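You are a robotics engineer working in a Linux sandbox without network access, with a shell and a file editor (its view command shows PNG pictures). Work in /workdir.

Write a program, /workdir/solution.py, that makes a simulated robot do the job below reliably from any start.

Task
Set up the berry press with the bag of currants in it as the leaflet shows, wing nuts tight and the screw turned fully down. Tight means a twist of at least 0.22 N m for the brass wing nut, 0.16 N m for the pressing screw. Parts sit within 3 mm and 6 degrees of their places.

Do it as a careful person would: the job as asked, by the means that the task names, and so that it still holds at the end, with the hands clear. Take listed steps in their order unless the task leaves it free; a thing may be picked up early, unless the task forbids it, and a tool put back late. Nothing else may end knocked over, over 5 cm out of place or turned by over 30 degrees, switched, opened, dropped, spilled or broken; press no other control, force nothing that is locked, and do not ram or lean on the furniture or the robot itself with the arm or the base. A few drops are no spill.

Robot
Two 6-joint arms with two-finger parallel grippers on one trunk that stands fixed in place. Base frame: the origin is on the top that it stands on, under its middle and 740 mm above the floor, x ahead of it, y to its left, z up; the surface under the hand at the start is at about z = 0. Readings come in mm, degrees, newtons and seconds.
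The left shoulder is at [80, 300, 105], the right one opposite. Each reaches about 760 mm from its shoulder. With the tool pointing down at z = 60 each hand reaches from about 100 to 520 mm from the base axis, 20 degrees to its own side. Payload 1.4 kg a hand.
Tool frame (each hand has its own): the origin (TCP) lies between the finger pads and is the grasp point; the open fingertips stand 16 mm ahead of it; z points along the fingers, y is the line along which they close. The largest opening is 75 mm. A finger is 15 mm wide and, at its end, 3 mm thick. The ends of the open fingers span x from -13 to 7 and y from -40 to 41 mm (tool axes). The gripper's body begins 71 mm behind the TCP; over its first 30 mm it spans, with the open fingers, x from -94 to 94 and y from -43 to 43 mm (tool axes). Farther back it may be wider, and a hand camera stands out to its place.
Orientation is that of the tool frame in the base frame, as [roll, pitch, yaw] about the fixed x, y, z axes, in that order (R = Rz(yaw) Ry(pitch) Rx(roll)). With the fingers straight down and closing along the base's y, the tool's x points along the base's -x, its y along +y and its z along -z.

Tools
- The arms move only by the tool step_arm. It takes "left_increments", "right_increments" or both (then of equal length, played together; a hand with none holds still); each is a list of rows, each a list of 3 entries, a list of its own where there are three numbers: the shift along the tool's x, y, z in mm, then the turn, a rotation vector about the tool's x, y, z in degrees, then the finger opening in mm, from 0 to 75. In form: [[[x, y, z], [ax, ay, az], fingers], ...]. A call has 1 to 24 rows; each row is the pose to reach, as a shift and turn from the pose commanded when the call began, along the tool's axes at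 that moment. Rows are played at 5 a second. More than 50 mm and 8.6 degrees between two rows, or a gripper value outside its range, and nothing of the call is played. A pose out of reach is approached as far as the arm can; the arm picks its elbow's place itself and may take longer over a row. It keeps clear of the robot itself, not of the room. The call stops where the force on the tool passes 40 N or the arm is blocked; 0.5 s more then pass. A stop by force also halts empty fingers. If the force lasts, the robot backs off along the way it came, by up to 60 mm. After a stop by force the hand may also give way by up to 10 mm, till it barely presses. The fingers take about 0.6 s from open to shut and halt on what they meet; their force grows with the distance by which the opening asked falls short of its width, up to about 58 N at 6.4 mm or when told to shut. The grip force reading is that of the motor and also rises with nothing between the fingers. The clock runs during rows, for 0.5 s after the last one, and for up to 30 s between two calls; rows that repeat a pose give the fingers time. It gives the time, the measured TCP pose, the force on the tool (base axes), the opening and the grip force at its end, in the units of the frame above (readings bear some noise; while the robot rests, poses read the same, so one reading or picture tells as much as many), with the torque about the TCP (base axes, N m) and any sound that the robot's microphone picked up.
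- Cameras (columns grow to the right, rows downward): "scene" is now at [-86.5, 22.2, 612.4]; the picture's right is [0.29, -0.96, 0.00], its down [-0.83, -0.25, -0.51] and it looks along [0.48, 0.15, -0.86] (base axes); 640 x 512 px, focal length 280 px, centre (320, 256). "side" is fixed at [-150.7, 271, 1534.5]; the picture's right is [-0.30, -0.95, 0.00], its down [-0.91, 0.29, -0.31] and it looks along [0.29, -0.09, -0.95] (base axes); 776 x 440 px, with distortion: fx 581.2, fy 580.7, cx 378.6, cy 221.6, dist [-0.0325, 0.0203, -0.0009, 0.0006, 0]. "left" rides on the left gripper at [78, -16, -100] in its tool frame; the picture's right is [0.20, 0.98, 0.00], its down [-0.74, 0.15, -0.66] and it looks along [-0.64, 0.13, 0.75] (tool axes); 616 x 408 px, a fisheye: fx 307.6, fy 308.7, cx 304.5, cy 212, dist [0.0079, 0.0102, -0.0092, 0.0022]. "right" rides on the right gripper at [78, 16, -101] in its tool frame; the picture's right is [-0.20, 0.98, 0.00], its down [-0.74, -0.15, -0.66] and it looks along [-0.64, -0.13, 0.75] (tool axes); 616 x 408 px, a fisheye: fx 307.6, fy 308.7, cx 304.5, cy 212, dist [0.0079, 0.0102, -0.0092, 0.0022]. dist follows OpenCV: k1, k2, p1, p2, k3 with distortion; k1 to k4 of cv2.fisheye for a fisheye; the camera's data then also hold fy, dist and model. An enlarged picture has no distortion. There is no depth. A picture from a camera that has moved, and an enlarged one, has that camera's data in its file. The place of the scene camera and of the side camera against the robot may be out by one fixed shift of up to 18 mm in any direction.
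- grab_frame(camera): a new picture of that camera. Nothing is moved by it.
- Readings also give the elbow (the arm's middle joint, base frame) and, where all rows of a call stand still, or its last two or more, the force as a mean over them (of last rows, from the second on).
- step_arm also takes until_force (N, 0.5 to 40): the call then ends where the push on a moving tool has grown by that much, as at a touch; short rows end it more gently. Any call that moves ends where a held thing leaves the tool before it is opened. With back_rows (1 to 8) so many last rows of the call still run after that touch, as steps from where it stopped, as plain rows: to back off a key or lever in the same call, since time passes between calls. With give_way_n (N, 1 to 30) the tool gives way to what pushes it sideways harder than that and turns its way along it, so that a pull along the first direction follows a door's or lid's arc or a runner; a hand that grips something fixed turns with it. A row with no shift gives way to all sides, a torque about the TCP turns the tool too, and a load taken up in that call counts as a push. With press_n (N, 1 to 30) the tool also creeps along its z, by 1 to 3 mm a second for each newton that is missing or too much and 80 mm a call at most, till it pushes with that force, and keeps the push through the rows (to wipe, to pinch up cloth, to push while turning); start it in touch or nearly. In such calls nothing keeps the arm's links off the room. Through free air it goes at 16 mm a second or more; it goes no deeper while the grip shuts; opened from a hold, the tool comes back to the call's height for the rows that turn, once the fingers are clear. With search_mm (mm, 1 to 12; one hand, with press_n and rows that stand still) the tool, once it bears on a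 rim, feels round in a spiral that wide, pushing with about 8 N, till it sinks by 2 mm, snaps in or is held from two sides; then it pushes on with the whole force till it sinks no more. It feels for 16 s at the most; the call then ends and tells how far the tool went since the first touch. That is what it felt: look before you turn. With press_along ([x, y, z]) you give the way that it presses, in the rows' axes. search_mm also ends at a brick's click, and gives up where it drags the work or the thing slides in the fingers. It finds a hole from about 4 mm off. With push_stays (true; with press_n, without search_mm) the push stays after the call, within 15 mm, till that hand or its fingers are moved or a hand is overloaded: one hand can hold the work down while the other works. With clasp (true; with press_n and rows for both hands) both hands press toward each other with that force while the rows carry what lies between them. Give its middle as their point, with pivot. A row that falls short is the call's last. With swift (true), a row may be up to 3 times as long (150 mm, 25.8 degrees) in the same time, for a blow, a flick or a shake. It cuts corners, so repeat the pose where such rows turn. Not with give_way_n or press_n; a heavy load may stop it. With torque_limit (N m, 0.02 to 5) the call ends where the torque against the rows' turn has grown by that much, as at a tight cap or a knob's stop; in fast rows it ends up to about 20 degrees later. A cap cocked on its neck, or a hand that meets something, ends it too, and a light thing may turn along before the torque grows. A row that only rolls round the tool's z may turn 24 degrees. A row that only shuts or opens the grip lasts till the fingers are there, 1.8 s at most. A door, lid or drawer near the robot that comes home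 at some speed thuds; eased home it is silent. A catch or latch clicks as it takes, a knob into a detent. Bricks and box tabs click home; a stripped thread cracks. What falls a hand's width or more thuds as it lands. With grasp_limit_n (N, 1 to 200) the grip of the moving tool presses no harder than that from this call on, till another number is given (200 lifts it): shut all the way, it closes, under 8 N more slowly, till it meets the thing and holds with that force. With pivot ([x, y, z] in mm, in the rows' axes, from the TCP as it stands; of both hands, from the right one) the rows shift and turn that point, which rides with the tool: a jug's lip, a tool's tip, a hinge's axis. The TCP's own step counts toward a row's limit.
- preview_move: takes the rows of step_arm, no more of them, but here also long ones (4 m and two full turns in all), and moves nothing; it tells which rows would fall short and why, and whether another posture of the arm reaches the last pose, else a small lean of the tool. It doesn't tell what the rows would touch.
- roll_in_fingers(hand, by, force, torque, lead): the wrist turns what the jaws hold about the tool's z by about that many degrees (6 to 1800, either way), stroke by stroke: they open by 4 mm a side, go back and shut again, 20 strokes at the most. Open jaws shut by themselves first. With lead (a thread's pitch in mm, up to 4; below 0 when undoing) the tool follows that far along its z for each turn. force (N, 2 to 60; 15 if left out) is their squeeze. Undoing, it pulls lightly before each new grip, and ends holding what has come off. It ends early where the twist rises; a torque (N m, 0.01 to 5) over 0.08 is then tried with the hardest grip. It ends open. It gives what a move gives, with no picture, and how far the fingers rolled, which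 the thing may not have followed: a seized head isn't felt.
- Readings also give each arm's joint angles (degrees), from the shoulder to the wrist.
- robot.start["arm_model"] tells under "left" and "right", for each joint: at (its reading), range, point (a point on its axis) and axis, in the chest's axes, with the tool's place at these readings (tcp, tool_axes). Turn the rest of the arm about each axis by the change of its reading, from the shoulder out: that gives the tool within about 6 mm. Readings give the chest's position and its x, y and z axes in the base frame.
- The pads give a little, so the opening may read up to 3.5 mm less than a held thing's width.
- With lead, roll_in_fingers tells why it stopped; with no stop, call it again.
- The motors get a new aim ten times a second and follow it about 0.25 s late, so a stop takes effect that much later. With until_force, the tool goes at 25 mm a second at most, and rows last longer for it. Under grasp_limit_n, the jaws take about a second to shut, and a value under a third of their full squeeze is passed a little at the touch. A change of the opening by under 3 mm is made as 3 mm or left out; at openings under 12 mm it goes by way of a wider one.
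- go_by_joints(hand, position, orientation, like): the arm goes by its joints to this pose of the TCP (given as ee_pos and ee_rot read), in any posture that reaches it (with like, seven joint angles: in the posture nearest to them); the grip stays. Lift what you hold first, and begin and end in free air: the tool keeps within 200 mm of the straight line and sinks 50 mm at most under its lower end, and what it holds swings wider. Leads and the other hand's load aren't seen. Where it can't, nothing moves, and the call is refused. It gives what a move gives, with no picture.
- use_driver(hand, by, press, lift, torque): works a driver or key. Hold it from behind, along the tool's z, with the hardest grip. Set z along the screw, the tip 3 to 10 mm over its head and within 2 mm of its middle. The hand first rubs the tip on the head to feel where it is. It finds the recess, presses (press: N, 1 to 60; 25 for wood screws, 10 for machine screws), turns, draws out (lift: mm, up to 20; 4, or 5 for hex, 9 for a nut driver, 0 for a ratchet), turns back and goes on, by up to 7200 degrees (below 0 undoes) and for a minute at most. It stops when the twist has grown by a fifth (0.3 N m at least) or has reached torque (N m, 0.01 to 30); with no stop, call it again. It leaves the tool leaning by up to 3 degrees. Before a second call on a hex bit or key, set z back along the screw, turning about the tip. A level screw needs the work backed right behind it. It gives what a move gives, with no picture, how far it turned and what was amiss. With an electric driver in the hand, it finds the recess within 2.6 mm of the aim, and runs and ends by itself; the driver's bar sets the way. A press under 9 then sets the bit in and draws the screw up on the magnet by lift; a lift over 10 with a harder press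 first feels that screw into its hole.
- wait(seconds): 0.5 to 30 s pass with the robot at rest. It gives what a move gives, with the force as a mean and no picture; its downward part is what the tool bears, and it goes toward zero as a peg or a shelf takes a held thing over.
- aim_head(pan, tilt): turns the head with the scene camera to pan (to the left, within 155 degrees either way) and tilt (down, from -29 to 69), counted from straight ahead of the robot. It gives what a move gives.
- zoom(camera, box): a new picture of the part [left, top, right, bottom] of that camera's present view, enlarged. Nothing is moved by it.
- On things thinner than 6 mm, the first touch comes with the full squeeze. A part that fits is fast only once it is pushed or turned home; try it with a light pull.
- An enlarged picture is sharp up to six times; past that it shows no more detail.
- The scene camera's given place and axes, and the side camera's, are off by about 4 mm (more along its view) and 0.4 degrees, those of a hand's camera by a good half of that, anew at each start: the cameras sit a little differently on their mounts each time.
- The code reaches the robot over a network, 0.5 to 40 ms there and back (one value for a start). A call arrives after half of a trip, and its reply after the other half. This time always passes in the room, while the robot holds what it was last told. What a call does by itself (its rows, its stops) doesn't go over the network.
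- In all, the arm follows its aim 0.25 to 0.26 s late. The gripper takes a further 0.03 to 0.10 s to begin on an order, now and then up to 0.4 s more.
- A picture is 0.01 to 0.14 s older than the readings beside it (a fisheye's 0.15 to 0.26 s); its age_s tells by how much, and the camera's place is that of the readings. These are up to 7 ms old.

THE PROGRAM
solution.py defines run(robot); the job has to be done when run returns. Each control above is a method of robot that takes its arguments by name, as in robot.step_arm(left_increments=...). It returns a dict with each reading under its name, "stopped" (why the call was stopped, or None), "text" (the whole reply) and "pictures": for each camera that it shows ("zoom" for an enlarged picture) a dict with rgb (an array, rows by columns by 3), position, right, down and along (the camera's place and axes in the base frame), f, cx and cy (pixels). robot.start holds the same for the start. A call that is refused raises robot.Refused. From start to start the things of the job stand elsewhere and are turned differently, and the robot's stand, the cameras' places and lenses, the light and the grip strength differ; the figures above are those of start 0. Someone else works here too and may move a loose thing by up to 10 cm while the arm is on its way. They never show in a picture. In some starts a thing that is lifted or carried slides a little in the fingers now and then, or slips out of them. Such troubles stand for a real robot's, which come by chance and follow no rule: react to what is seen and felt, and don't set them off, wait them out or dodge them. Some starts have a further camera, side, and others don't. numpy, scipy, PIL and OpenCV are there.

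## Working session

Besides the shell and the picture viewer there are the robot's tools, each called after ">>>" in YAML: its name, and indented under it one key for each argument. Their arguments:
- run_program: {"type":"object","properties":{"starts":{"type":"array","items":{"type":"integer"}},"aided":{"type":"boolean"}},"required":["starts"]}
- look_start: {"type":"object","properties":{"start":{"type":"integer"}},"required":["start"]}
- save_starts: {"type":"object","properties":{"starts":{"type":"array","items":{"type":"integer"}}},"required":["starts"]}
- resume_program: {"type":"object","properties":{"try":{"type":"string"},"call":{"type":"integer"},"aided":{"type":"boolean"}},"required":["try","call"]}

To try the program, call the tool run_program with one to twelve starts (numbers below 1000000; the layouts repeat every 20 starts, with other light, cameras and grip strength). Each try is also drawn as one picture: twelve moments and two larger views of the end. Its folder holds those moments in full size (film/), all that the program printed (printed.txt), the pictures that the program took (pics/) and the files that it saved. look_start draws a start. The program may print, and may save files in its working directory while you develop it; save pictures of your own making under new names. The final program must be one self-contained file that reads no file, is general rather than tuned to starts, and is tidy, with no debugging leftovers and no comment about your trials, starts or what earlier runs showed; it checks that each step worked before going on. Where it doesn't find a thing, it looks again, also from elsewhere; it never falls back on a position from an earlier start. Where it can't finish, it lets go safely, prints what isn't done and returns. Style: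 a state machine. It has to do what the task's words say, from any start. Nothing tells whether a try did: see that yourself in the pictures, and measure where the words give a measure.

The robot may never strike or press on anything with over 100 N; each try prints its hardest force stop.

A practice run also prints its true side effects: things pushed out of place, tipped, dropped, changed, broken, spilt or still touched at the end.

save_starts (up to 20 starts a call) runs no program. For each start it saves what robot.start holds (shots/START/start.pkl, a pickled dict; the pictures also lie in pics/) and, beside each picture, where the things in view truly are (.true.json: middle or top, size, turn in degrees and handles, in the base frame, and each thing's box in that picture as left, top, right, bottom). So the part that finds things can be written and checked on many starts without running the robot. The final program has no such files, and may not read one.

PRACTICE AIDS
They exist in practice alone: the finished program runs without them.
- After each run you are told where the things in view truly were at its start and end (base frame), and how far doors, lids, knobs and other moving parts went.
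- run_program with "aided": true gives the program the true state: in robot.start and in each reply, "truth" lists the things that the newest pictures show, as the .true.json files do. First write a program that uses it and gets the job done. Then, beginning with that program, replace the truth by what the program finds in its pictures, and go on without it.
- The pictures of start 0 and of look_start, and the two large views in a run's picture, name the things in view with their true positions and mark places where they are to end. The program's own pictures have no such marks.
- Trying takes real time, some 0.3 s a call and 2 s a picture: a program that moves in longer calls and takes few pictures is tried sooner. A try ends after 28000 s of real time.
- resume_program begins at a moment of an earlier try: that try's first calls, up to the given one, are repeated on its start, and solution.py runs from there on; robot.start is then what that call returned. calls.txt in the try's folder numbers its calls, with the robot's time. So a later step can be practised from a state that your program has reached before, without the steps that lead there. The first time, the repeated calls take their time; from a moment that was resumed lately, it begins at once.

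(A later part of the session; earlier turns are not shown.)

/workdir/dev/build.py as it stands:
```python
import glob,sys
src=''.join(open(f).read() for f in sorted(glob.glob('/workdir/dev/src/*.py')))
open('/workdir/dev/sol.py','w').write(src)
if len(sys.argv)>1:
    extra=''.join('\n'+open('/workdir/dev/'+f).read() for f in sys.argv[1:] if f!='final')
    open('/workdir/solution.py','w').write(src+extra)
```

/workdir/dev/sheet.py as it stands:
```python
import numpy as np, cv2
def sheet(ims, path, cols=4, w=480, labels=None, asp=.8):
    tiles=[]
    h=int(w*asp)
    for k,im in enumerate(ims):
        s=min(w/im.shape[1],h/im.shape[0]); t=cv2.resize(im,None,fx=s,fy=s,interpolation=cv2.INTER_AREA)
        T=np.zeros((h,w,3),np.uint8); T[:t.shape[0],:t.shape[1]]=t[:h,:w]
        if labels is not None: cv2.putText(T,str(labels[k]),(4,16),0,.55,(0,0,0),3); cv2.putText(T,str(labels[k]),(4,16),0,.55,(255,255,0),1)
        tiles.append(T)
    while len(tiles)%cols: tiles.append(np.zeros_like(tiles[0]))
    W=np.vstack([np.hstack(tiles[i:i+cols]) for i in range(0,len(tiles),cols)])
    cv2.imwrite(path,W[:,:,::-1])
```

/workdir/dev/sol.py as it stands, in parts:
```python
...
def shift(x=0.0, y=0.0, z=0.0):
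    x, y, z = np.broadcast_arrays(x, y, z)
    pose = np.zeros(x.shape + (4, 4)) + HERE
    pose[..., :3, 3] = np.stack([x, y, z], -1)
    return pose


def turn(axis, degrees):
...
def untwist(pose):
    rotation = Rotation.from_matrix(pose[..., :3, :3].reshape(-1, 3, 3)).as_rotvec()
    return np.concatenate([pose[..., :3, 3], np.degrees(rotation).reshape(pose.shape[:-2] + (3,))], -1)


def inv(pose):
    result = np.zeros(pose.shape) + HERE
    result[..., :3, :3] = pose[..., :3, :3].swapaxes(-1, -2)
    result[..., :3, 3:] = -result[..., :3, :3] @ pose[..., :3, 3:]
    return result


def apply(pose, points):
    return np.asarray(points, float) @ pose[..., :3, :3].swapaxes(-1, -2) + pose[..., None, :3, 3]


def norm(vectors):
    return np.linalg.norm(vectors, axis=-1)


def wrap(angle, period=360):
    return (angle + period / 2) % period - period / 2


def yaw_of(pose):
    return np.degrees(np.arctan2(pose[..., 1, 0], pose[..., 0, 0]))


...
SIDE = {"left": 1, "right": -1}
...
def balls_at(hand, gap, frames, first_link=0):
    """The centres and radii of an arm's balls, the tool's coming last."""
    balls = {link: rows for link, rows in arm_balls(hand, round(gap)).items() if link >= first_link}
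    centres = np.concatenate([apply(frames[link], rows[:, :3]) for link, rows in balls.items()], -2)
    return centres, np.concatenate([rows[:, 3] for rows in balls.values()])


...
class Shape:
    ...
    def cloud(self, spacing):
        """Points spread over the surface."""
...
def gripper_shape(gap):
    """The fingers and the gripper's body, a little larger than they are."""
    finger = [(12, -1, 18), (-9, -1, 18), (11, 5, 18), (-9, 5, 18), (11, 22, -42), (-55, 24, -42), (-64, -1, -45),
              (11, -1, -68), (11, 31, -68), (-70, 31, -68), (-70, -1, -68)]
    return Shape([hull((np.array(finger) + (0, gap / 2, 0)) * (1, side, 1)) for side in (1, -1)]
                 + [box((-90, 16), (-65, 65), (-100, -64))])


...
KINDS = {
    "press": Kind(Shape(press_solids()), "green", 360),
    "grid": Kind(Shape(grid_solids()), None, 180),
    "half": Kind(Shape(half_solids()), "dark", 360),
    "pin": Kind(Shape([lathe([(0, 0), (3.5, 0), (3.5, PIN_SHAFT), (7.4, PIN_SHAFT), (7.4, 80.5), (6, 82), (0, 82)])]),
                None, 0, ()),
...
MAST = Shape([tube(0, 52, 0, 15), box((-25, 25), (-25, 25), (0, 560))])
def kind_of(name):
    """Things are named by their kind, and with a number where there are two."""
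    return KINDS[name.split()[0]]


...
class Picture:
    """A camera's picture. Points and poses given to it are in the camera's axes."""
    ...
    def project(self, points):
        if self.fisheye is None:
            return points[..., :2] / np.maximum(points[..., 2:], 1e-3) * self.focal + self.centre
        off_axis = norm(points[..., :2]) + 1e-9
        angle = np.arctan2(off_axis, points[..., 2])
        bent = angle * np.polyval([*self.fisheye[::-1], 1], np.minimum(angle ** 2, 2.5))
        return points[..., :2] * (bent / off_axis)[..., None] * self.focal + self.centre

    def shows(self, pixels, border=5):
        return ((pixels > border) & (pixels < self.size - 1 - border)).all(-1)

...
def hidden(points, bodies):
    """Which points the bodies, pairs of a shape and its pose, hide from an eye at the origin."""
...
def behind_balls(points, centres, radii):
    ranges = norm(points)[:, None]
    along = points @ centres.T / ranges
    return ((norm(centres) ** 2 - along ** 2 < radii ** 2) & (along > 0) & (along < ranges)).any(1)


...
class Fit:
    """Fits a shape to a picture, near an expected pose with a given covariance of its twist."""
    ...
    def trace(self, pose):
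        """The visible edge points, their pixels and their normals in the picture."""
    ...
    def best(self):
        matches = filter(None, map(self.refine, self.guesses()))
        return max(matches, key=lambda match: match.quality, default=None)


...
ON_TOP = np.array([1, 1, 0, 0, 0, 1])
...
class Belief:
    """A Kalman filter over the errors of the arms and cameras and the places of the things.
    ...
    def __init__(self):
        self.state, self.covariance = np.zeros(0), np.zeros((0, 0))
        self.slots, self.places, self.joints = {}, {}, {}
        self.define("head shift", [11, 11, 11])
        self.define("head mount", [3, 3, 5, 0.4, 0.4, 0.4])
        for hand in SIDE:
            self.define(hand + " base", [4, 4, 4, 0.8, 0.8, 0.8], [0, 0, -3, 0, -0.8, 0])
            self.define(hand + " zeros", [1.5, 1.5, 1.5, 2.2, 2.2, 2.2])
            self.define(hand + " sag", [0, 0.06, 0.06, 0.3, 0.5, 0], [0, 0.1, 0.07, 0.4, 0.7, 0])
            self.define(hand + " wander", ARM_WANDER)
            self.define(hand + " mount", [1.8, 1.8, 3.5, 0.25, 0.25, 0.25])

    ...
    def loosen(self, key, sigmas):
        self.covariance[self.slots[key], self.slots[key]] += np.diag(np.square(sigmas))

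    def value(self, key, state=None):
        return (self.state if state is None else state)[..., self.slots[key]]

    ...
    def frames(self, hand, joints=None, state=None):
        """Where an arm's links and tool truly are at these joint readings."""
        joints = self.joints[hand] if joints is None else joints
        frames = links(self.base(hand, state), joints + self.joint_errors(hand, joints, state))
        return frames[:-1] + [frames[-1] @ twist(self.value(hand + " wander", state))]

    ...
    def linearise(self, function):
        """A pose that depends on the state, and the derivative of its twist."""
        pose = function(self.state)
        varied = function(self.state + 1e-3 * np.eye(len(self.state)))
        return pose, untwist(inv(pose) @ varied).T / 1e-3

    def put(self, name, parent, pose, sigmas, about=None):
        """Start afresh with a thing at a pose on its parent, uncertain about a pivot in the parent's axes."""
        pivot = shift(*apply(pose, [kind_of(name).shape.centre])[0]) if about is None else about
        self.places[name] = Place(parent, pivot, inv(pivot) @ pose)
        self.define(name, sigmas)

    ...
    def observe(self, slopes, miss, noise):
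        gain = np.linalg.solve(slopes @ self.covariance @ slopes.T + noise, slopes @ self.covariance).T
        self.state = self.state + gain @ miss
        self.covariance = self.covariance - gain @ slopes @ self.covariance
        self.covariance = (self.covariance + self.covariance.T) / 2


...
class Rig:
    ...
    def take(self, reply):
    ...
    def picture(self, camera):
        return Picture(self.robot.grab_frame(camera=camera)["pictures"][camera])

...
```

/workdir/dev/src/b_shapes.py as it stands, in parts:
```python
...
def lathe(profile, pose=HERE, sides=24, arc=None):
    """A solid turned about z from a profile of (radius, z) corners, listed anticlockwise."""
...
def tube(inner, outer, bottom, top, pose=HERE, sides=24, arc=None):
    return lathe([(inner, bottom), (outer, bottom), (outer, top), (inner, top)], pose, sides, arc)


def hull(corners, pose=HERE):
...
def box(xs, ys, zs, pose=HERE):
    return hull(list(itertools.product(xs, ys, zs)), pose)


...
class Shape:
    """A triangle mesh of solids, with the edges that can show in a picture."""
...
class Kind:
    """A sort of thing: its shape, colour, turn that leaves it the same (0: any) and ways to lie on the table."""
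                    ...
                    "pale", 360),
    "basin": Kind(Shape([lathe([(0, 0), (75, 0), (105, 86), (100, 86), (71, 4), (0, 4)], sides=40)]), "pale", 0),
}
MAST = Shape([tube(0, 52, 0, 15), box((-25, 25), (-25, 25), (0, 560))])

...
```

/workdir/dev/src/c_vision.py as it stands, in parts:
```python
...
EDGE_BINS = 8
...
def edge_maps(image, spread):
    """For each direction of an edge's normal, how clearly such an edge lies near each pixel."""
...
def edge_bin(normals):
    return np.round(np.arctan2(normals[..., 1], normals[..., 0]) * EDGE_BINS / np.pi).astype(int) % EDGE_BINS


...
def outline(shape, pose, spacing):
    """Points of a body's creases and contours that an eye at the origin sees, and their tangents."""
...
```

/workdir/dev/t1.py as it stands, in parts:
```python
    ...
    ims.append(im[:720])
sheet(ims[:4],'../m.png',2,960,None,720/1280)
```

```bash
cd /workdir/dev/src
cat > g_eyes.py <<'E'

# ---------------------------------------------------------------------------------- seeing

GOOD_MATCH = 0.42


class Eyes:
    """Finds and measures things in pictures, and tells the belief."""

    def __init__(self, rig):
        self.rig, self.belief = rig, rig.belief

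    def cover(self, camera, picture, but=None):
        """A test for points, in the camera's axes, that the robot or a thing hides."""
        eye = inv(self.belief.eye(camera, picture))
        bodies = [(kind_of(name).shape, eye @ self.belief.pose(name)) for name in self.belief.places if name != but]
        bodies += [(gripper_shape(round(self.rig.gap[hand])), eye @ self.belief.pose(hand)) for hand in SIDE]
        bodies.append((MAST, eye))
        centres, radii = [], []
        for hand in SIDE:
            points, sizes = balls_at(hand, 0, self.belief.frames(hand))
            thick = sizes > (40 if hand == camera else 14.5)
            centres.append(apply(eye, points[thick]))
            radii.append(sizes[thick])
        return lambda points: hidden(points, bodies) | behind_balls(points, np.vstack(centres), np.concatenate(radii))

    def match(self, camera, picture, name):
        """The best fit of a thing near where it is expected, with what the filter needs to use it."""
        pose, slopes = self.belief.linearise(
            lambda state: inv(self.belief.eye(camera, picture, state)) @ self.belief.pose(name, state))
        shape = kind_of(name).shape
        noise = model_noise(shape, pose)
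        covariance = slopes @ self.belief.covariance @ slopes.T + noise
        found = Fit(picture, shape, pose, covariance, self.cover(camera, picture, name)).best()
        return found, pose, slopes, noise

    def measure(self, camera, picture, name, doubt=None, least=GOOD_MATCH):
        """Refine a thing's place from a picture. With doubt, it may have moved that much. Says if it was seen."""
        before = self.belief.covariance.copy()
        if doubt is not None:
            self.belief.loosen(name, doubt)
        found, pose, slopes, noise = self.match(camera, picture, name)
        if found is None or found.quality < least:
            self.belief.covariance = before
            return False
        noise = noise + np.linalg.inv(found.information + 1e-4 * np.eye(6))
        self.belief.observe(slopes, untwist(inv(pose) @ found.pose), noise)
        return True


def model_noise(shape, pose):
    """The covariance of a body's twist that the flaws of its model leave, most along the line of sight."""
    sight = shape.centre - inv(pose)[:3, 3]
    noise = np.diag([0.2 ** 2] * 3 + [np.degrees(0.15 / shape.radius) ** 2] * 3)
    noise[:3, :3] += np.outer(sight, sight) * (0.15 / shape.radius) ** 2
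    lever = np.eye(6)
    lever[:3, 3:] = np.radians(np.cross(np.eye(3), shape.centre))
    return lever @ noise @ lever.T

E
cd ..; python3 build.py; cat > offl.py <<'E'
from sol import *
import sol,pickle,time,json,glob
from sheet import sheet
np.set_printoptions(precision=2,suppress=True,linewidth=170)
def truth(s):
    th={}
    for f in glob.glob(f'/workdir/shots/{s%20}/pics/*.true.json'):
        for t in json.load(open(f))['things']: th[(t['name'],tuple(t['centre']))]=t
    out={}
    for t in th.values():
        n=t['name']; k=[k for k in('holder','grid','half','pin','bag','disc','yoke','nut','screw','leaflet','basin') if k in n][0]
        c=t['centre']; T=shift(c[0],c[1])@turn(Z,t['yaw'])
        if k in('grid','yoke'): T=T@turn(Z,90)
        if k=='half': T=T@turn(Z,180)@shift(-26.5)
        if k=='pin': T=T@shift(z=6)
        if k=='screw': T=T@KINDS['screw'].rests[0]@shift(z=-43) if t['tilt']>45 else T@shift(z=6)
        if k=='screw' and t['tilt']>45: T[2,3]=6.6
        if k=='leaflet': T=T@turn(Z,90)@shift(-96)
        if k in('half','pin','nut'): k+=' 2' if k+' 1' in out else ' 1'
        out[k]=T
    return out
class FakeRig:
    def __init__(s,b): s.belief=b; s.gap={h:75 for h in SIDE}
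def mkpic(d):
    p=Picture.__new__(Picture); p.__dict__.update(d); return p
def draw(eyes,cam,pic,names=None,scale=1):
    b=eyes.belief; im=cv2.resize(pic.rgb,None,fx=scale,fy=scale,interpolation=cv2.INTER_CUBIC).copy()
    for n in names or b.places:
        T=inv(b.eye(cam,pic))@b.pose(n); f=Fit(pic,kind_of(n).shape,T,np.zeros((6,6)),eyes.cover(cam,pic,n))
        for u,v in ((f.trace(T)[1]+.5)*scale-.5).round().astype(int): im[v,u]=(0,255,255)
    return im
def load(s):
    L=pickle.load(open(f'/workdir/runs/006_start{s}/log.pkl','rb'))[:-1]
    b=Belief(); b.joints=L[0][2]; return b,Eyes(FakeRig(b)),{t:mkpic(d) for t,d,_ in L}
STARTS=[0,1,2,3,4,6,7,8,10,13,15,17]
E
cat > t2.py <<'E'
from offl import *
PY={0:150,1:-150,2:250,3:50,4:150,6:200,7:-250,8:250,10:-50,13:-50,15:-150,17:200}
ims=[]; col={}
for s in STARTS:
    b,e,P=load(s); t0=time.time(); qs=[]
    for h in SIDE:
        b.put('foot '+h,'table',shift(60,300*SIDE[h]),np.zeros(6)); p=P[('foot',300*SIDE[h])]
        qs.append(e.match('scene',p,'foot '+h)[0].quality); e.measure('scene',p,'foot '+h)
    tr=truth(s)
    for n,T in tr.items(): b.put(n,'table',T,np.array([.6,.6,0,0,0,1.]) if n not in('leaflet','basin') else ON_TOP*4)
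    b.put('press','table',shift(350,PY[s]),ON_TOP*[10,10,0,0,0,1])
    out=[]
    for n in ['press']+list(tr):
        c=apply(b.pose(n),[kind_of(n).shape.centre])[0]
        k=min((t for t in P if t[0]=='tile'),key=lambda t:np.hypot(t[1]-c[0],t[2]-c[1])); p=P[k] if n not in('leaflet',) else P['far']
        m=e.match('scene',p,n)[0]; out.append(f"{n[:4]} {m.quality if m else 0:.2f}"); e.measure('scene',p,n)
        T=inv(b.eye('scene',p))@b.pose(n); pts=apply(T,kind_of(n).shape.cloud(4)); pts=pts[~hidden(pts,[(kind_of(n).shape,T)])]; pts=pts[~e.cover('scene',p,n)(pts)]; uv=p.project(pts); uv=uv[p.shows(uv)].round().astype(int)
        col.setdefault(n.split()[0],[]).append((p.rgb[uv[:,1],uv[:,0]],np.median(P[('tile',190,0)].rgb.reshape(-1,3),0)))
        if s in(0,13) and n in('press','leaflet','basin'): ims.append(draw(e,'scene',p))
    print(s,np.array(qs),b.value('head shift'),untwist(b.pose('press'))[[0,1,5]],' '.join(sorted(out)),round(time.time()-t0,1))
pickle.dump(col,open('col.pkl','wb'))
sheet(ims,'../m.png',3,640)
E
export OMP_NUM_THREADS=1; python3 t2.py
```

```text
0 [0.97 0.94] [-3.17 -9.2   3.17] [350.07 149.73  -0.06] bag 0.73 disc 0.86 grid 0.80 half 0.78 half 0.79 hold 0.88 leaf 0.97 nut  0.82 nut  0.91 pin  0.87 pin  0.90 pres 0.85 scre 0.00 yoke 0.93 1.3
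1 [0.92 0.97] [-6.19 13.47  0.48] [ 350. -150.    0.] bag 0.00 basi 0.43 disc 0.82 grid 0.74 half 0.63 half 0.78 hold 0.87 leaf 0.91 nut  0.83 nut  0.84 pin  0.00 pin  0.00 pres 0.17 scre 0.57 yoke 0.88 1.2
2 [0.91 0.92] [9.49 8.11 1.55] [350.26 249.72  -0.09] bag 0.72 disc 0.00 grid 0.00 half 0.76 half 0.77 hold 0.00 leaf 0.93 nut  0.00 nut  0.00 pin  0.00 pin  0.00 pres 0.79 scre 0.76 yoke 0.90 0.8
3 [0.97 0.93] [-8.57  9.42  2.42] [349.99  49.68  -0.04] bag 0.00 basi 0.42 disc 0.84 grid 0.74 half 0.67 half 0.70 hold 0.83 leaf 0.97 nut  0.78 nut  0.87 pin  0.89 pin  0.90 pres 0.82 scre 0.84 yoke 0.92 1.0
4 [0.94 0.92] [ -6.94 -11.49   2.02] [350. 150.  -0.] bag 0.70 disc 0.86 grid 0.73 half 0.68 half 0.74 hold 0.77 leaf 0.95 nut  0.00 nut  0.00 pin  0.85 pin  0.87 pres 0.34 scre 0.78 yoke 0.91 1.1
6 [0.96 0.91] [-1.18 14.46  3.01] [350. 200.  -0.] bag 0.70 disc 0.86 grid 0.72 half 0.71 half 0.74 hold 0.90 nut  0.00 nut  0.00 pin  0.00 pin  0.85 pres 0.24 scre 0.74 yoke 0.91 0.9
7 [0.83 0.91] [16.35 -3.37  2.69] [ 350.76 -250.05    0.01] bag 0.74 basi 0.42 disc 0.86 grid 0.76 half 0.00 half 0.80 hold 0.88 nut  0.78 nut  0.82 pin  0.00 pin  0.83 pres 0.82 scre 0.84 yoke 0.84 0.9
8 [0.89 0.89] [ 4.75 15.35  2.56] [350.04 249.4   -0.16] bag 0.67 disc 0.81 grid 0.00 half 0.66 half 0.73 hold 0.77 leaf 0.93 nut  0.00 nut  0.81 pin  0.00 pin  0.86 pres 0.79 scre 0.00 yoke 0.00 0.8
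10 [0.78 0.8 ] [11.14 -3.47 -5.45] [348.98 -49.92  -0.14] bag 0.00 basi 0.44 disc 0.88 grid 0.85 half 0.72 half 0.76 hold 0.80 leaf 0.98 nut  0.85 nut  0.88 pin  0.88 pin  0.89 pres 0.93 scre 0.87 yoke 0.94 0.9
13 [0.96 0.91] [-11.11   5.39  -0.25] [349.22 -49.54   0.02] bag 0.81 basi 0.39 disc 0.00 grid 0.78 half 0.69 half 0.70 hold 0.91 leaf 0.97 nut  0.81 nut  0.83 pin  0.00 pin  0.00 pres 0.91 scre 0.80 yoke 0.91 1.1
15 [0.82 0.92] [ 17.45 -13.04   0.58] [ 350.67 -150.19    0.01] bag 0.00 basi 0.00 disc 0.82 grid 0.00 half 0.00 half 0.75 hold 0.87 leaf 0.93 nut  0.78 nut  0.82 pin  0.00 pin  0.00 pres 0.79 scre 0.71 yoke 0.93 0.8
17 [0.97 0.91] [-11.2   -6.59   5.34] [350.71 200.16   0.01] bag 0.73 disc 0.89 grid 0.70 half 0.63 half 0.81 hold 0.84 nut  0.00 nut  0.87 pin  0.85 pin  0.90 pres 0.79 scre 0.73 yoke 0.00 0.8
```

View /workdir/m.png

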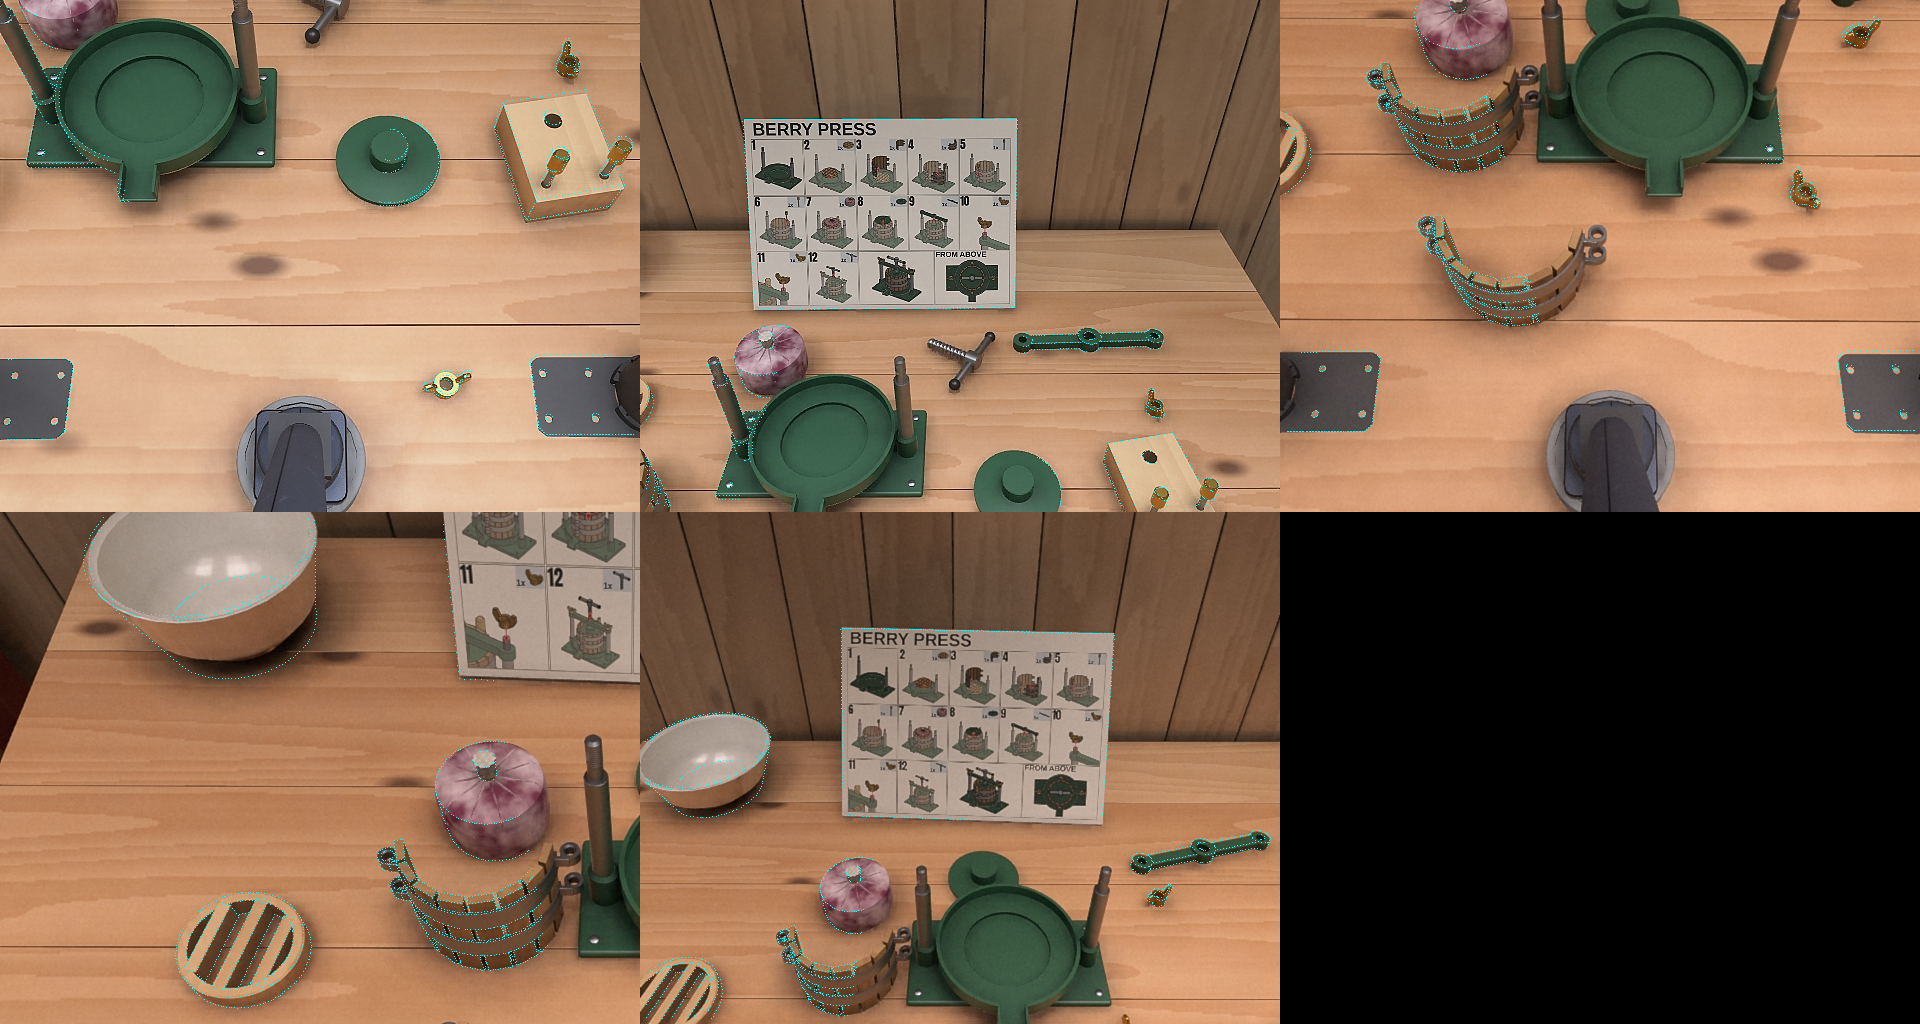

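```bash
cd /workdir/dev; python3 - <<'E'
s=open('src/b_shapes.py').read()
s=s.replace("MAST = Shape([tube(0, 52, 0, 15), box((-25, 25), (-25, 25), (0, 560))])","MAST = Shape([tube(0, 50, 0, 15), hull([(x - z * 0.29, y, z) for x in (-28, 28) for y in (-28, 28) for z in (0, 480)])])")
s=s.replace("""Kind(Shape([lathe([(0, 0), (75, 0), (105, 86), (100, 86), (71, 4), (0, 4)], sides=40)]), "pale", 0),""","""Kind(Shape([lathe([(0, 0), (58, 0), (80, 20), (95, 50), (105, 86), (0, 86)], sides=40)]), "pale", 0),""")
open('src/b_shapes.py','w').write(s)
E
python3 build.py; export OMP_NUM_THREADS=1; python3 t2.py | cut -c1-250; cat > t3.py <<'E'
from offl import *
col=pickle.load(open('col.pkl','rb'))
def f(c):
    L=np.log(c+8.); return np.stack([L[...,1]-L[...,0],L[...,2]-L[...,1],L.mean(-1)],-1)
print(np.array([f(t) for _,t in col['press']]).T)
for k,v in col.items():
    a=np.vstack([f(c)-f(t) for c,t in v if len(c)]); print(k.ljust(8),*[np.percentile(a[:,i],[10,25,50,75,90]) for i in range(3)])
E
python3 t3.py
```

```text
0 [0.97 0.94] [-3.18 -9.22  3.07] [350.08 149.69  -0.07] bag 0.79 disc 0.84 grid 0.80 half 0.78 half 0.80 hold 0.88 leaf 0.97 nut  0.82 nut  0.89 pin  0.87 pin  0.90 pres 0.82 scre 0.79 yoke 0.93 1.4
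1 [0.92 0.97] [-6.04 13.51  1.35] [ 350. -150.   -0.] bag 0.72 basi 0.67 disc 0.82 grid 0.74 half 0.69 half 0.75 hold 0.87 leaf 0.93 nut  0.84 nut  0.84 pin  0.00 pin  0.00 pres 0.17 scre 0.59 yoke 0.88 1.1
2 [0.91 0.92] [9.6  7.89 0.81] [350.55 249.97  -0.04] bag 0.71 disc 0.80 grid 0.00 half 0.76 half 0.76 hold 0.80 leaf 0.93 nut  0.81 nut  0.83 pin  0.85 pin  0.91 pres 0.77 scre 0.74 yoke 0.91 0.9
3 [0.97 0.93] [-8.53  9.27  1.75] [350.31  49.91  -0.07] bag 0.76 basi 0.69 disc 0.80 grid 0.73 half 0.67 half 0.69 hold 0.83 leaf 0.97 nut  0.77 nut  0.87 pin  0.89 pin  0.90 pres 0.79 scre 0.83 yoke 0.92 1.0
4 [0.94 0.92] [ -7.06 -11.57   1.64] [350. 150.  -0.] bag 0.69 disc 0.82 grid 0.73 half 0.68 half 0.74 hold 0.77 leaf 0.95 nut  0.45 nut  0.83 pin  0.85 pin  0.87 pres 0.25 scre 0.79 yoke 0.91 1.1
6 [0.96 0.91] [-1.21 14.44  2.82] [350. 200.   0.] bag 0.69 disc 0.86 grid 0.72 half 0.71 half 0.74 hold 0.90 nut  0.81 nut  0.84 pin  0.85 pin  0.87 pres 0.24 scre 0.73 yoke 0.87 1.0
7 [0.83 0.91] [16.37 -3.41  2.87] [ 350.81 -250.09   -0.  ] bag 0.74 basi 0.65 disc 0.86 grid 0.76 half 0.75 half 0.80 hold 0.88 nut  0.78 nut  0.82 pin  0.00 pin  0.82 pres 0.82 scre 0.85 yoke 0.84 0.9
8 [0.89 0.89] [ 4.78 15.09  2.13] [350.22 249.57  -0.12] bag 0.68 disc 0.80 grid 0.00 half 0.66 half 0.73 hold 0.77 leaf 0.93 nut  0.80 nut  0.86 pin  0.86 pin  0.86 pres 0.79 scre 0.75 yoke 0.91 0.9
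10 [0.78 0.8 ] [11.48 -3.41 -4.75] [349.94 -50.57  -0.17] bag 0.72 basi 0.61 disc 0.87 grid 0.82 half 0.75 half 0.76 hold 0.80 leaf 0.98 nut  0.86 nut  0.86 pin  0.87 pin  0.91 pres 0.82 scre 0.87 yoke 0.93 1.0
13 [0.96 0.91] [-10.95   5.21  -0.38] [349.91 -50.35  -0.01] bag 0.76 basi 0.56 disc 0.64 grid 0.78 half 0.68 half 0.72 hold 0.91 leaf 0.97 nut  0.81 nut  0.83 pin  0.00 pin  0.00 pres 0.77 scre 0.81 yoke 0.92 1.2
15 [0.82 0.92] [ 17.17 -14.32   0.5 ] [ 350.85 -150.35   -0.  ] bag 0.66 basi 0.66 disc 0.82 grid 0.73 half 0.72 half 0.76 hold 0.87 leaf 0.93 nut  0.78 nut  0.81 pin  0.00 pin  0.00 pres 0.79 scre 0.71 yoke 0.93 0.9
17 [0.97 0.91] [-11.17  -6.47   5.27] [350.55 199.99  -0.1 ] bag 0.73 disc 0.85 grid 0.71 half 0.67 half 0.83 hold 0.82 nut  0.84 nut  0.87 pin  0.85 pin  0.90 pres 0.79 scre 0.73 yoke 0.91 0.9
[[-0.24 -0.27 -0.24 -0.18 -0.27 -0.29 -0.26 -0.35 -0.29 -0.32 -0.3  -0.35]
 [-0.21 -0.24 -0.21 -0.17 -0.26 -0.29 -0.23 -0.33 -0.31 -0.3  -0.3  -0.35]
 [ 5.15  4.74  5.1   4.97  5.07  4.94  5.25  4.78  5.07  5.02  4.79  4.9 ]]
press    [0.01 0.32 0.65 0.7  0.79] [-0.08 -0.03  0.01  0.03  0.06] [-1.38 -1.05 -0.81 -0.69 -0.4 ]
grid     [-0.1  -0.06 -0.01  0.06  0.08] [-0.16 -0.1  -0.05 -0.01  0.02] [-0.96 -0.79 -0.43  0.06  0.14]
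half     [-0.15 -0.09 -0.04  0.02  0.07] [-0.24 -0.18 -0.09  0.01  0.1 ] [-1.03 -0.81 -0.64 -0.48 -0.17]
pin      [-0.23 -0.17 -0.04  0.04  0.07] [-0.73 -0.56 -0.37 -0.03  0.02] [-0.79 -0.68 -0.59 -0.46 -0.21]
bag      [-0.17 -0.08  0.    0.07  0.11] [0.18 0.25 0.3  0.33 0.38] [-0.72 -0.51 -0.26 -0.03  0.12]
disc     [0.28 0.53 0.62 0.67 0.7 ] [-0.06 -0.    0.03  0.07  0.11] [-1.1  -0.73 -0.63 -0.53 -0.41]
yoke     [0.18 0.38 0.55 0.67 0.69] [-0.13 -0.07 -0.03  0.01  0.03] [-1.31 -1.1  -0.81 -0.71 -0.63]
nut      [-0.27 -0.24 -0.2  -0.09 -0.01] [-0.92 -0.76 -0.6  -0.36 -0.14] [-1.34 -1.02 -0.81 -0.62 -0.38]
screw    [-0.03  0.02  0.1   0.21  0.26] [-0.02  0.04  0.13  0.23  0.29] [-1.18 -0.83 -0.64 -0.45 -0.08]
holder   [-0.09 -0.05  0.07  0.09  0.1 ] [-0.15 -0.08 -0.    0.02  0.03] [-0.53 -0.38 -0.02  0.14  0.19]
leaflet  [0.19 0.21 0.23 0.25 0.3 ] [0.12 0.17 0.21 0.23 0.24] [-0.71 -0.18  0.15  0.29  0.37]
basin    [-0.04  0.02  0.23  0.25  0.27] [-0.03  0.02  0.21  0.23  0.24] [-0.73 -0.21  0.1   0.32  0.43]
```

```bash
cd /workdir/dev; cat >> src/c_vision.py <<'E'

COLOURS = ("green", "purple", "brass", "dark", "steel", "pale")


def colour_maps(rgb):
    """How much each pixel has of each colour, judged against the wood of the table."""
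    red, green, blue = np.moveaxis(np.log(cv2.blur(rgb, (3, 3)) + np.float32(8)), -1, 0)
    tints = np.stack([green - red, blue - green, (red + green + blue) / 3])
    wood = (abs(tints[:2] + 0.3) < 0.2).all(0)
    if wood.any():
        wood &= tints[2] >= np.percentile(tints[2][wood], 40)
        tints -= np.median(tints[:, wood], 1)[:, None, None]
    greener, bluer, lighter = tints
    excess = (greener - 0.35, np.minimum(bluer - greener, bluer) - 0.14, -bluer - 0.33,
              np.minimum(-lighter - 0.3, 0.22 - greener),
              np.minimum.reduce([-lighter - 0.1, greener + bluer - 0.08, 0.4 - greener]),
              np.minimum.reduce([greener - 0.12, bluer - 0.1, lighter + 0.4]))
    return np.clip(0.5 + 6 * np.stack(excess), 0, 1)


@cache
def template(kind, rest, bearing, height):
    """Edge points, their tangents and surface points of a thing at rest, seen from a direction."""
    shape, pose = kind.shape, centred(kind, rest)
    eye = turn(Z, bearing) @ turn(Y, -height) @ shift(600)
    points, tangents = outline(shape, inv(eye) @ pose, shape.radius / 15)
    surface = shape.cloud(shape.radius / 6)
    surface = surface[~hidden(apply(inv(eye) @ pose, surface), [(shape, inv(eye) @ pose)])]
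    some, few = (np.linspace(0, len(rows) - 1, count).astype(int) for rows, count in ((points, 72), (surface, 24)))
    return np.vstack([apply(pose, points[some]), apply(pose, points[some] + tangents[some]), apply(pose, surface[few])])


def centred(kind, rest):
    """The pose of a thing that lies on the table with its middle over the origin."""
    middle = apply(kind.rests[rest], [kind.shape.centre])[0]
    return shift(-middle[0], -middle[1]) @ kind.rests[rest]


class TopView:
    """A picture laid flat on the table, in which things are sought at every place and turn."""
    PIXEL, LEVEL, CELL, STEP = 1.25, 15, 120, 4
    UNSEEN = 0.22

    def __init__(self, picture, eye, covered, centre, reach):
        self.eye, self.corner = eye[:3, 3], np.array(centre[:2]) - reach
        axis = np.arange(0, 2 * reach, self.PIXEL)
        points = apply(inv(eye) @ shift(*self.corner, self.LEVEL), np.stack(np.meshgrid(axis, axis, [0]), -1)[:, :, 0])
        pixels = picture.project(points).astype(np.float32)
        coarse = points[2::5, 2::5]
        unseen = covered(coarse.reshape(-1, 3)).reshape(coarse.shape[:2]).astype(np.uint8)
        unseen = cv2.resize(unseen, pixels.shape[:2], interpolation=cv2.INTER_NEAREST) | ~picture.shows(pixels, 1)
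        edges = edge_maps(cv2.remap(picture.image, pixels, None, cv2.INTER_LINEAR), 3)
        colours = [cv2.remap(layer, pixels, None, cv2.INTER_LINEAR) for layer in colour_maps(picture.rgb)]
        self.maps = np.concatenate([edges, colours]).astype(np.float32)
        self.maps[:, cv2.dilate(unseen, np.ones((5, 5), np.uint8)) > 0] = self.UNSEEN

    def search(self, kind, centre, reach, rest=0):
        """Candidates, as pairs of a score and a pose, for a thing whose middle lies in a square."""
        count = int(np.ceil(2 * reach / self.CELL))
        offsets = (np.arange(count) + 0.5) * 2 * reach / count - reach
        found = []
        for offset in itertools.product(offsets, offsets):
            cell = np.add(centre[:2], offset)
            span = reach / count + kind.shape.radius
            low, high = (np.maximum((cell + side * span - self.corner) / self.PIXEL, 0).astype(int) for side in (-1, 1))
            colour = self.maps[EDGE_BINS + COLOURS.index(kind.colour or "dark"), low[1]:high[1], low[0]:high[0]]
            if (colour > 0.6).sum() * self.PIXEL ** 2 > 0.05 * kind.shape.radius ** 2:
                found += self.search_cell(kind, rest, cell, reach / count)
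        return found

    def search_cell(self, kind, rest, cell, reach):
        period = kind.period if abs(kind.rests[rest][2, 2]) > 0.999 else 360
        yaws = np.linspace(0, period, int(period * min(kind.shape.radius, 100) / 400) + 1, endpoint=False)
        eye = self.eye - (*cell, 0)
        bearing, height = np.degrees([np.arctan2(eye[1], eye[0]), np.arctan2(eye[2], norm(eye[:2]))])
        points = apply(turn(Z, yaws), [template(kind, rest, round((bearing - yaw) / 20) * 20 % 360,
                                                round(height / 14) * 14) for yaw in yaws])
        scale = (eye[2] - self.LEVEL) / np.maximum(eye[2] - points[..., 2:], 30)
        flat = eye[:2] + (points[..., :2] - eye[:2]) * scale
        layers = np.full(points.shape[:2], EDGE_BINS + COLOURS.index(kind.colour or "dark"))
        layers[:, 72:144] = edge_bin((flat[:, 72:144] - flat[:, :72])[..., ::-1] * (-1, 1))
        steps = np.arange(-reach, reach + self.STEP, self.STEP)
        size = self.maps.shape[1]
        index = ((flat + cell - self.corner)[:, 72:, :, None] + scale[:, 72:, :, None] * steps) / self.PIXEL + 0.5
        index = np.clip(index, 0, size - 1).astype(np.int32)
        rows = ((layers[:, 72:, None] * size + index[:, :, 1]) * size).astype(np.int32)
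        scores = np.empty((len(yaws), len(steps), len(steps)))
        for k in range(len(yaws)):
            values = self.maps.take(rows[k, :, None, :] + index[k, :, 0, :, None])
            scores[k] = values[:72].mean(0) * (np.minimum(0.4 + values[72:].mean(0), 1) if kind.colour else 1)
        found = []
        for _ in range(2):
            k, i, j = np.unravel_index(scores.argmax(), scores.shape)
            pose = shift(cell[0] + steps[i], cell[1] + steps[j]) @ turn(Z, yaws[k]) @ centred(kind, rest)
            found.append((scores[k, i, j], pose))
            scores[:, np.hypot(*np.ix_(steps - steps[i], steps - steps[j])) < 25] = -1
        return found

E
python3 build.py; cat > t4.py <<'E'
from offl import *
for s in [int(a) for a in sys.argv[1:]] if (sys:=__import__('sys')).argv[1:] else STARTS:
    b,e,P=load(s); t0=time.time()
    for h in SIDE:
        b.put('foot '+h,'table',shift(60,300*SIDE[h]),np.zeros(6)); e.measure('scene',P[('foot',300*SIDE[h])],'foot '+h)
    tr=truth(s); tiles=[t for t in P if t[0]=='tile']
    V={t:TopView(P[t],b.eye('scene',P[t]),e.cover('scene',P[t]),t[1:],330) for t in tiles}; t1=time.time(); out=[]
    for k in ('press','holder','grid','half','bag','disc','yoke','screw','nut'):
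        K=KINDS[k]; t2=time.time(); C=sorted((c for t in tiles for c in V[t].search(K,t[1:],150)),key=lambda c:-c[0])
        mid=lambda T:apply(T,[K.shape.centre])[0]
        if k=='press': out.append(f'press {C[0][0]:.2f} {untwist(C[0][1])[[0,1,5]].round()}'); continue
        G=[T for n,T in tr.items() if n.split()[0]==k]
        good=[max([c[0] for c in C if norm(mid(c[1])-mid(T))<9 and (K.period==0 or abs(wrap(yaw_of(c[1])-yaw_of(T),K.period))<15)],default=0) for T in G]
        bad=max([c[0] for c in C if all(norm(mid(c[1])-mid(T))>25 for T in G)],default=0)
        out.append(f"{k} {'/'.join(f'{g*100:.0f}' for g in good)}:{bad*100:.0f}")
    print(s,' '.join(out),round(t1-t0,1),round(time.time()-t1,1),flush=True)
E
export OMP_NUM_THREADS=1; python3 t4.py 0 1 2 3 4 6 > o1.txt & python3 t4.py 7 8 10 13 15 17 >o2.txt; wait; cat o1.txt o2.txt
```

```text
0 press 0.61 [350. 150.   0.] holder 58:39 grid 62:43 half 53/33:37 bag 54:34 disc 70:34 yoke 66:39 screw 52:40 nut 37/50:38 0.9 4.5
1 press 0.59 [ 302. -102.    0.] holder 36:50 grid 57:41 half 53/54:37 bag 55:32 disc 68:36 yoke 63:38 screw 53:41 nut 49/52:18 0.8 3.7
2 press 0.61 [350. 250.   0.] holder 62:38 grid 0:40 half 32/0:36 bag 56:29 disc 67:33 yoke 62:36 screw 54:35 nut 53/52:35 0.7 4.1
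3 press 0.60 [350.  50.   0.] holder 55:48 grid 60:44 half 50/49:39 bag 50:26 disc 70:35 yoke 66:41 screw 43:45 nut 51/52:41 0.7 3.8
4 press 0.60 [354. 198.   0.] holder 60:41 grid 58:40 half 49/53:40 bag 55:33 disc 69:32 yoke 68:34 screw 58:38 nut 0/51:43 0.7 3.9
6 press 0.61 [350. 150.   0.] holder 56:40 grid 0:46 half 52/0:32 bag 56:34 disc 72:35 yoke 65:44 screw 55:43 nut 51/51:38 0.8 3.8
7 press 0.66 [ 350. -250.    0.] holder 46:38 grid 54:41 half 55/55:39 bag 60:29 disc 68:34 yoke 62:38 screw 24:34 nut 53/53:34 0.9 4.5
8 press 0.60 [350. 250.   0.] holder 60:43 grid 0:41 half 53/0:39 bag 0:33 disc 69:34 yoke 66:39 screw 57:38 nut 47/51:44 0.8 3.8
10 press 0.62 [346. -50.   0.] holder 52:41 grid 63:42 half 55/55:40 bag 50:29 disc 70:37 yoke 66:38 screw 0:44 nut 46/51:41 0.8 3.9
13 press 0.60 [346. -50.   0.] holder 41:42 grid 60:43 half 49/51:42 bag 57:34 disc 38:36 yoke 65:37 screw 58:41 nut 49/52:18 0.8 3.8
15 press 0.61 [ 350. -150.    0.] holder 34:37 grid 59:40 half 52/52:37 bag 54:28 disc 69:35 yoke 55:47 screw 52:44 nut 0/37:18 0.7 4.0
17 press 0.62 [350. 198.   0.] holder 60:36 grid 54:42 half 58/20:48 bag 55:30 disc 70:34 yoke 64:38 screw 52:39 nut 50/51:41 0.8 3.8
```

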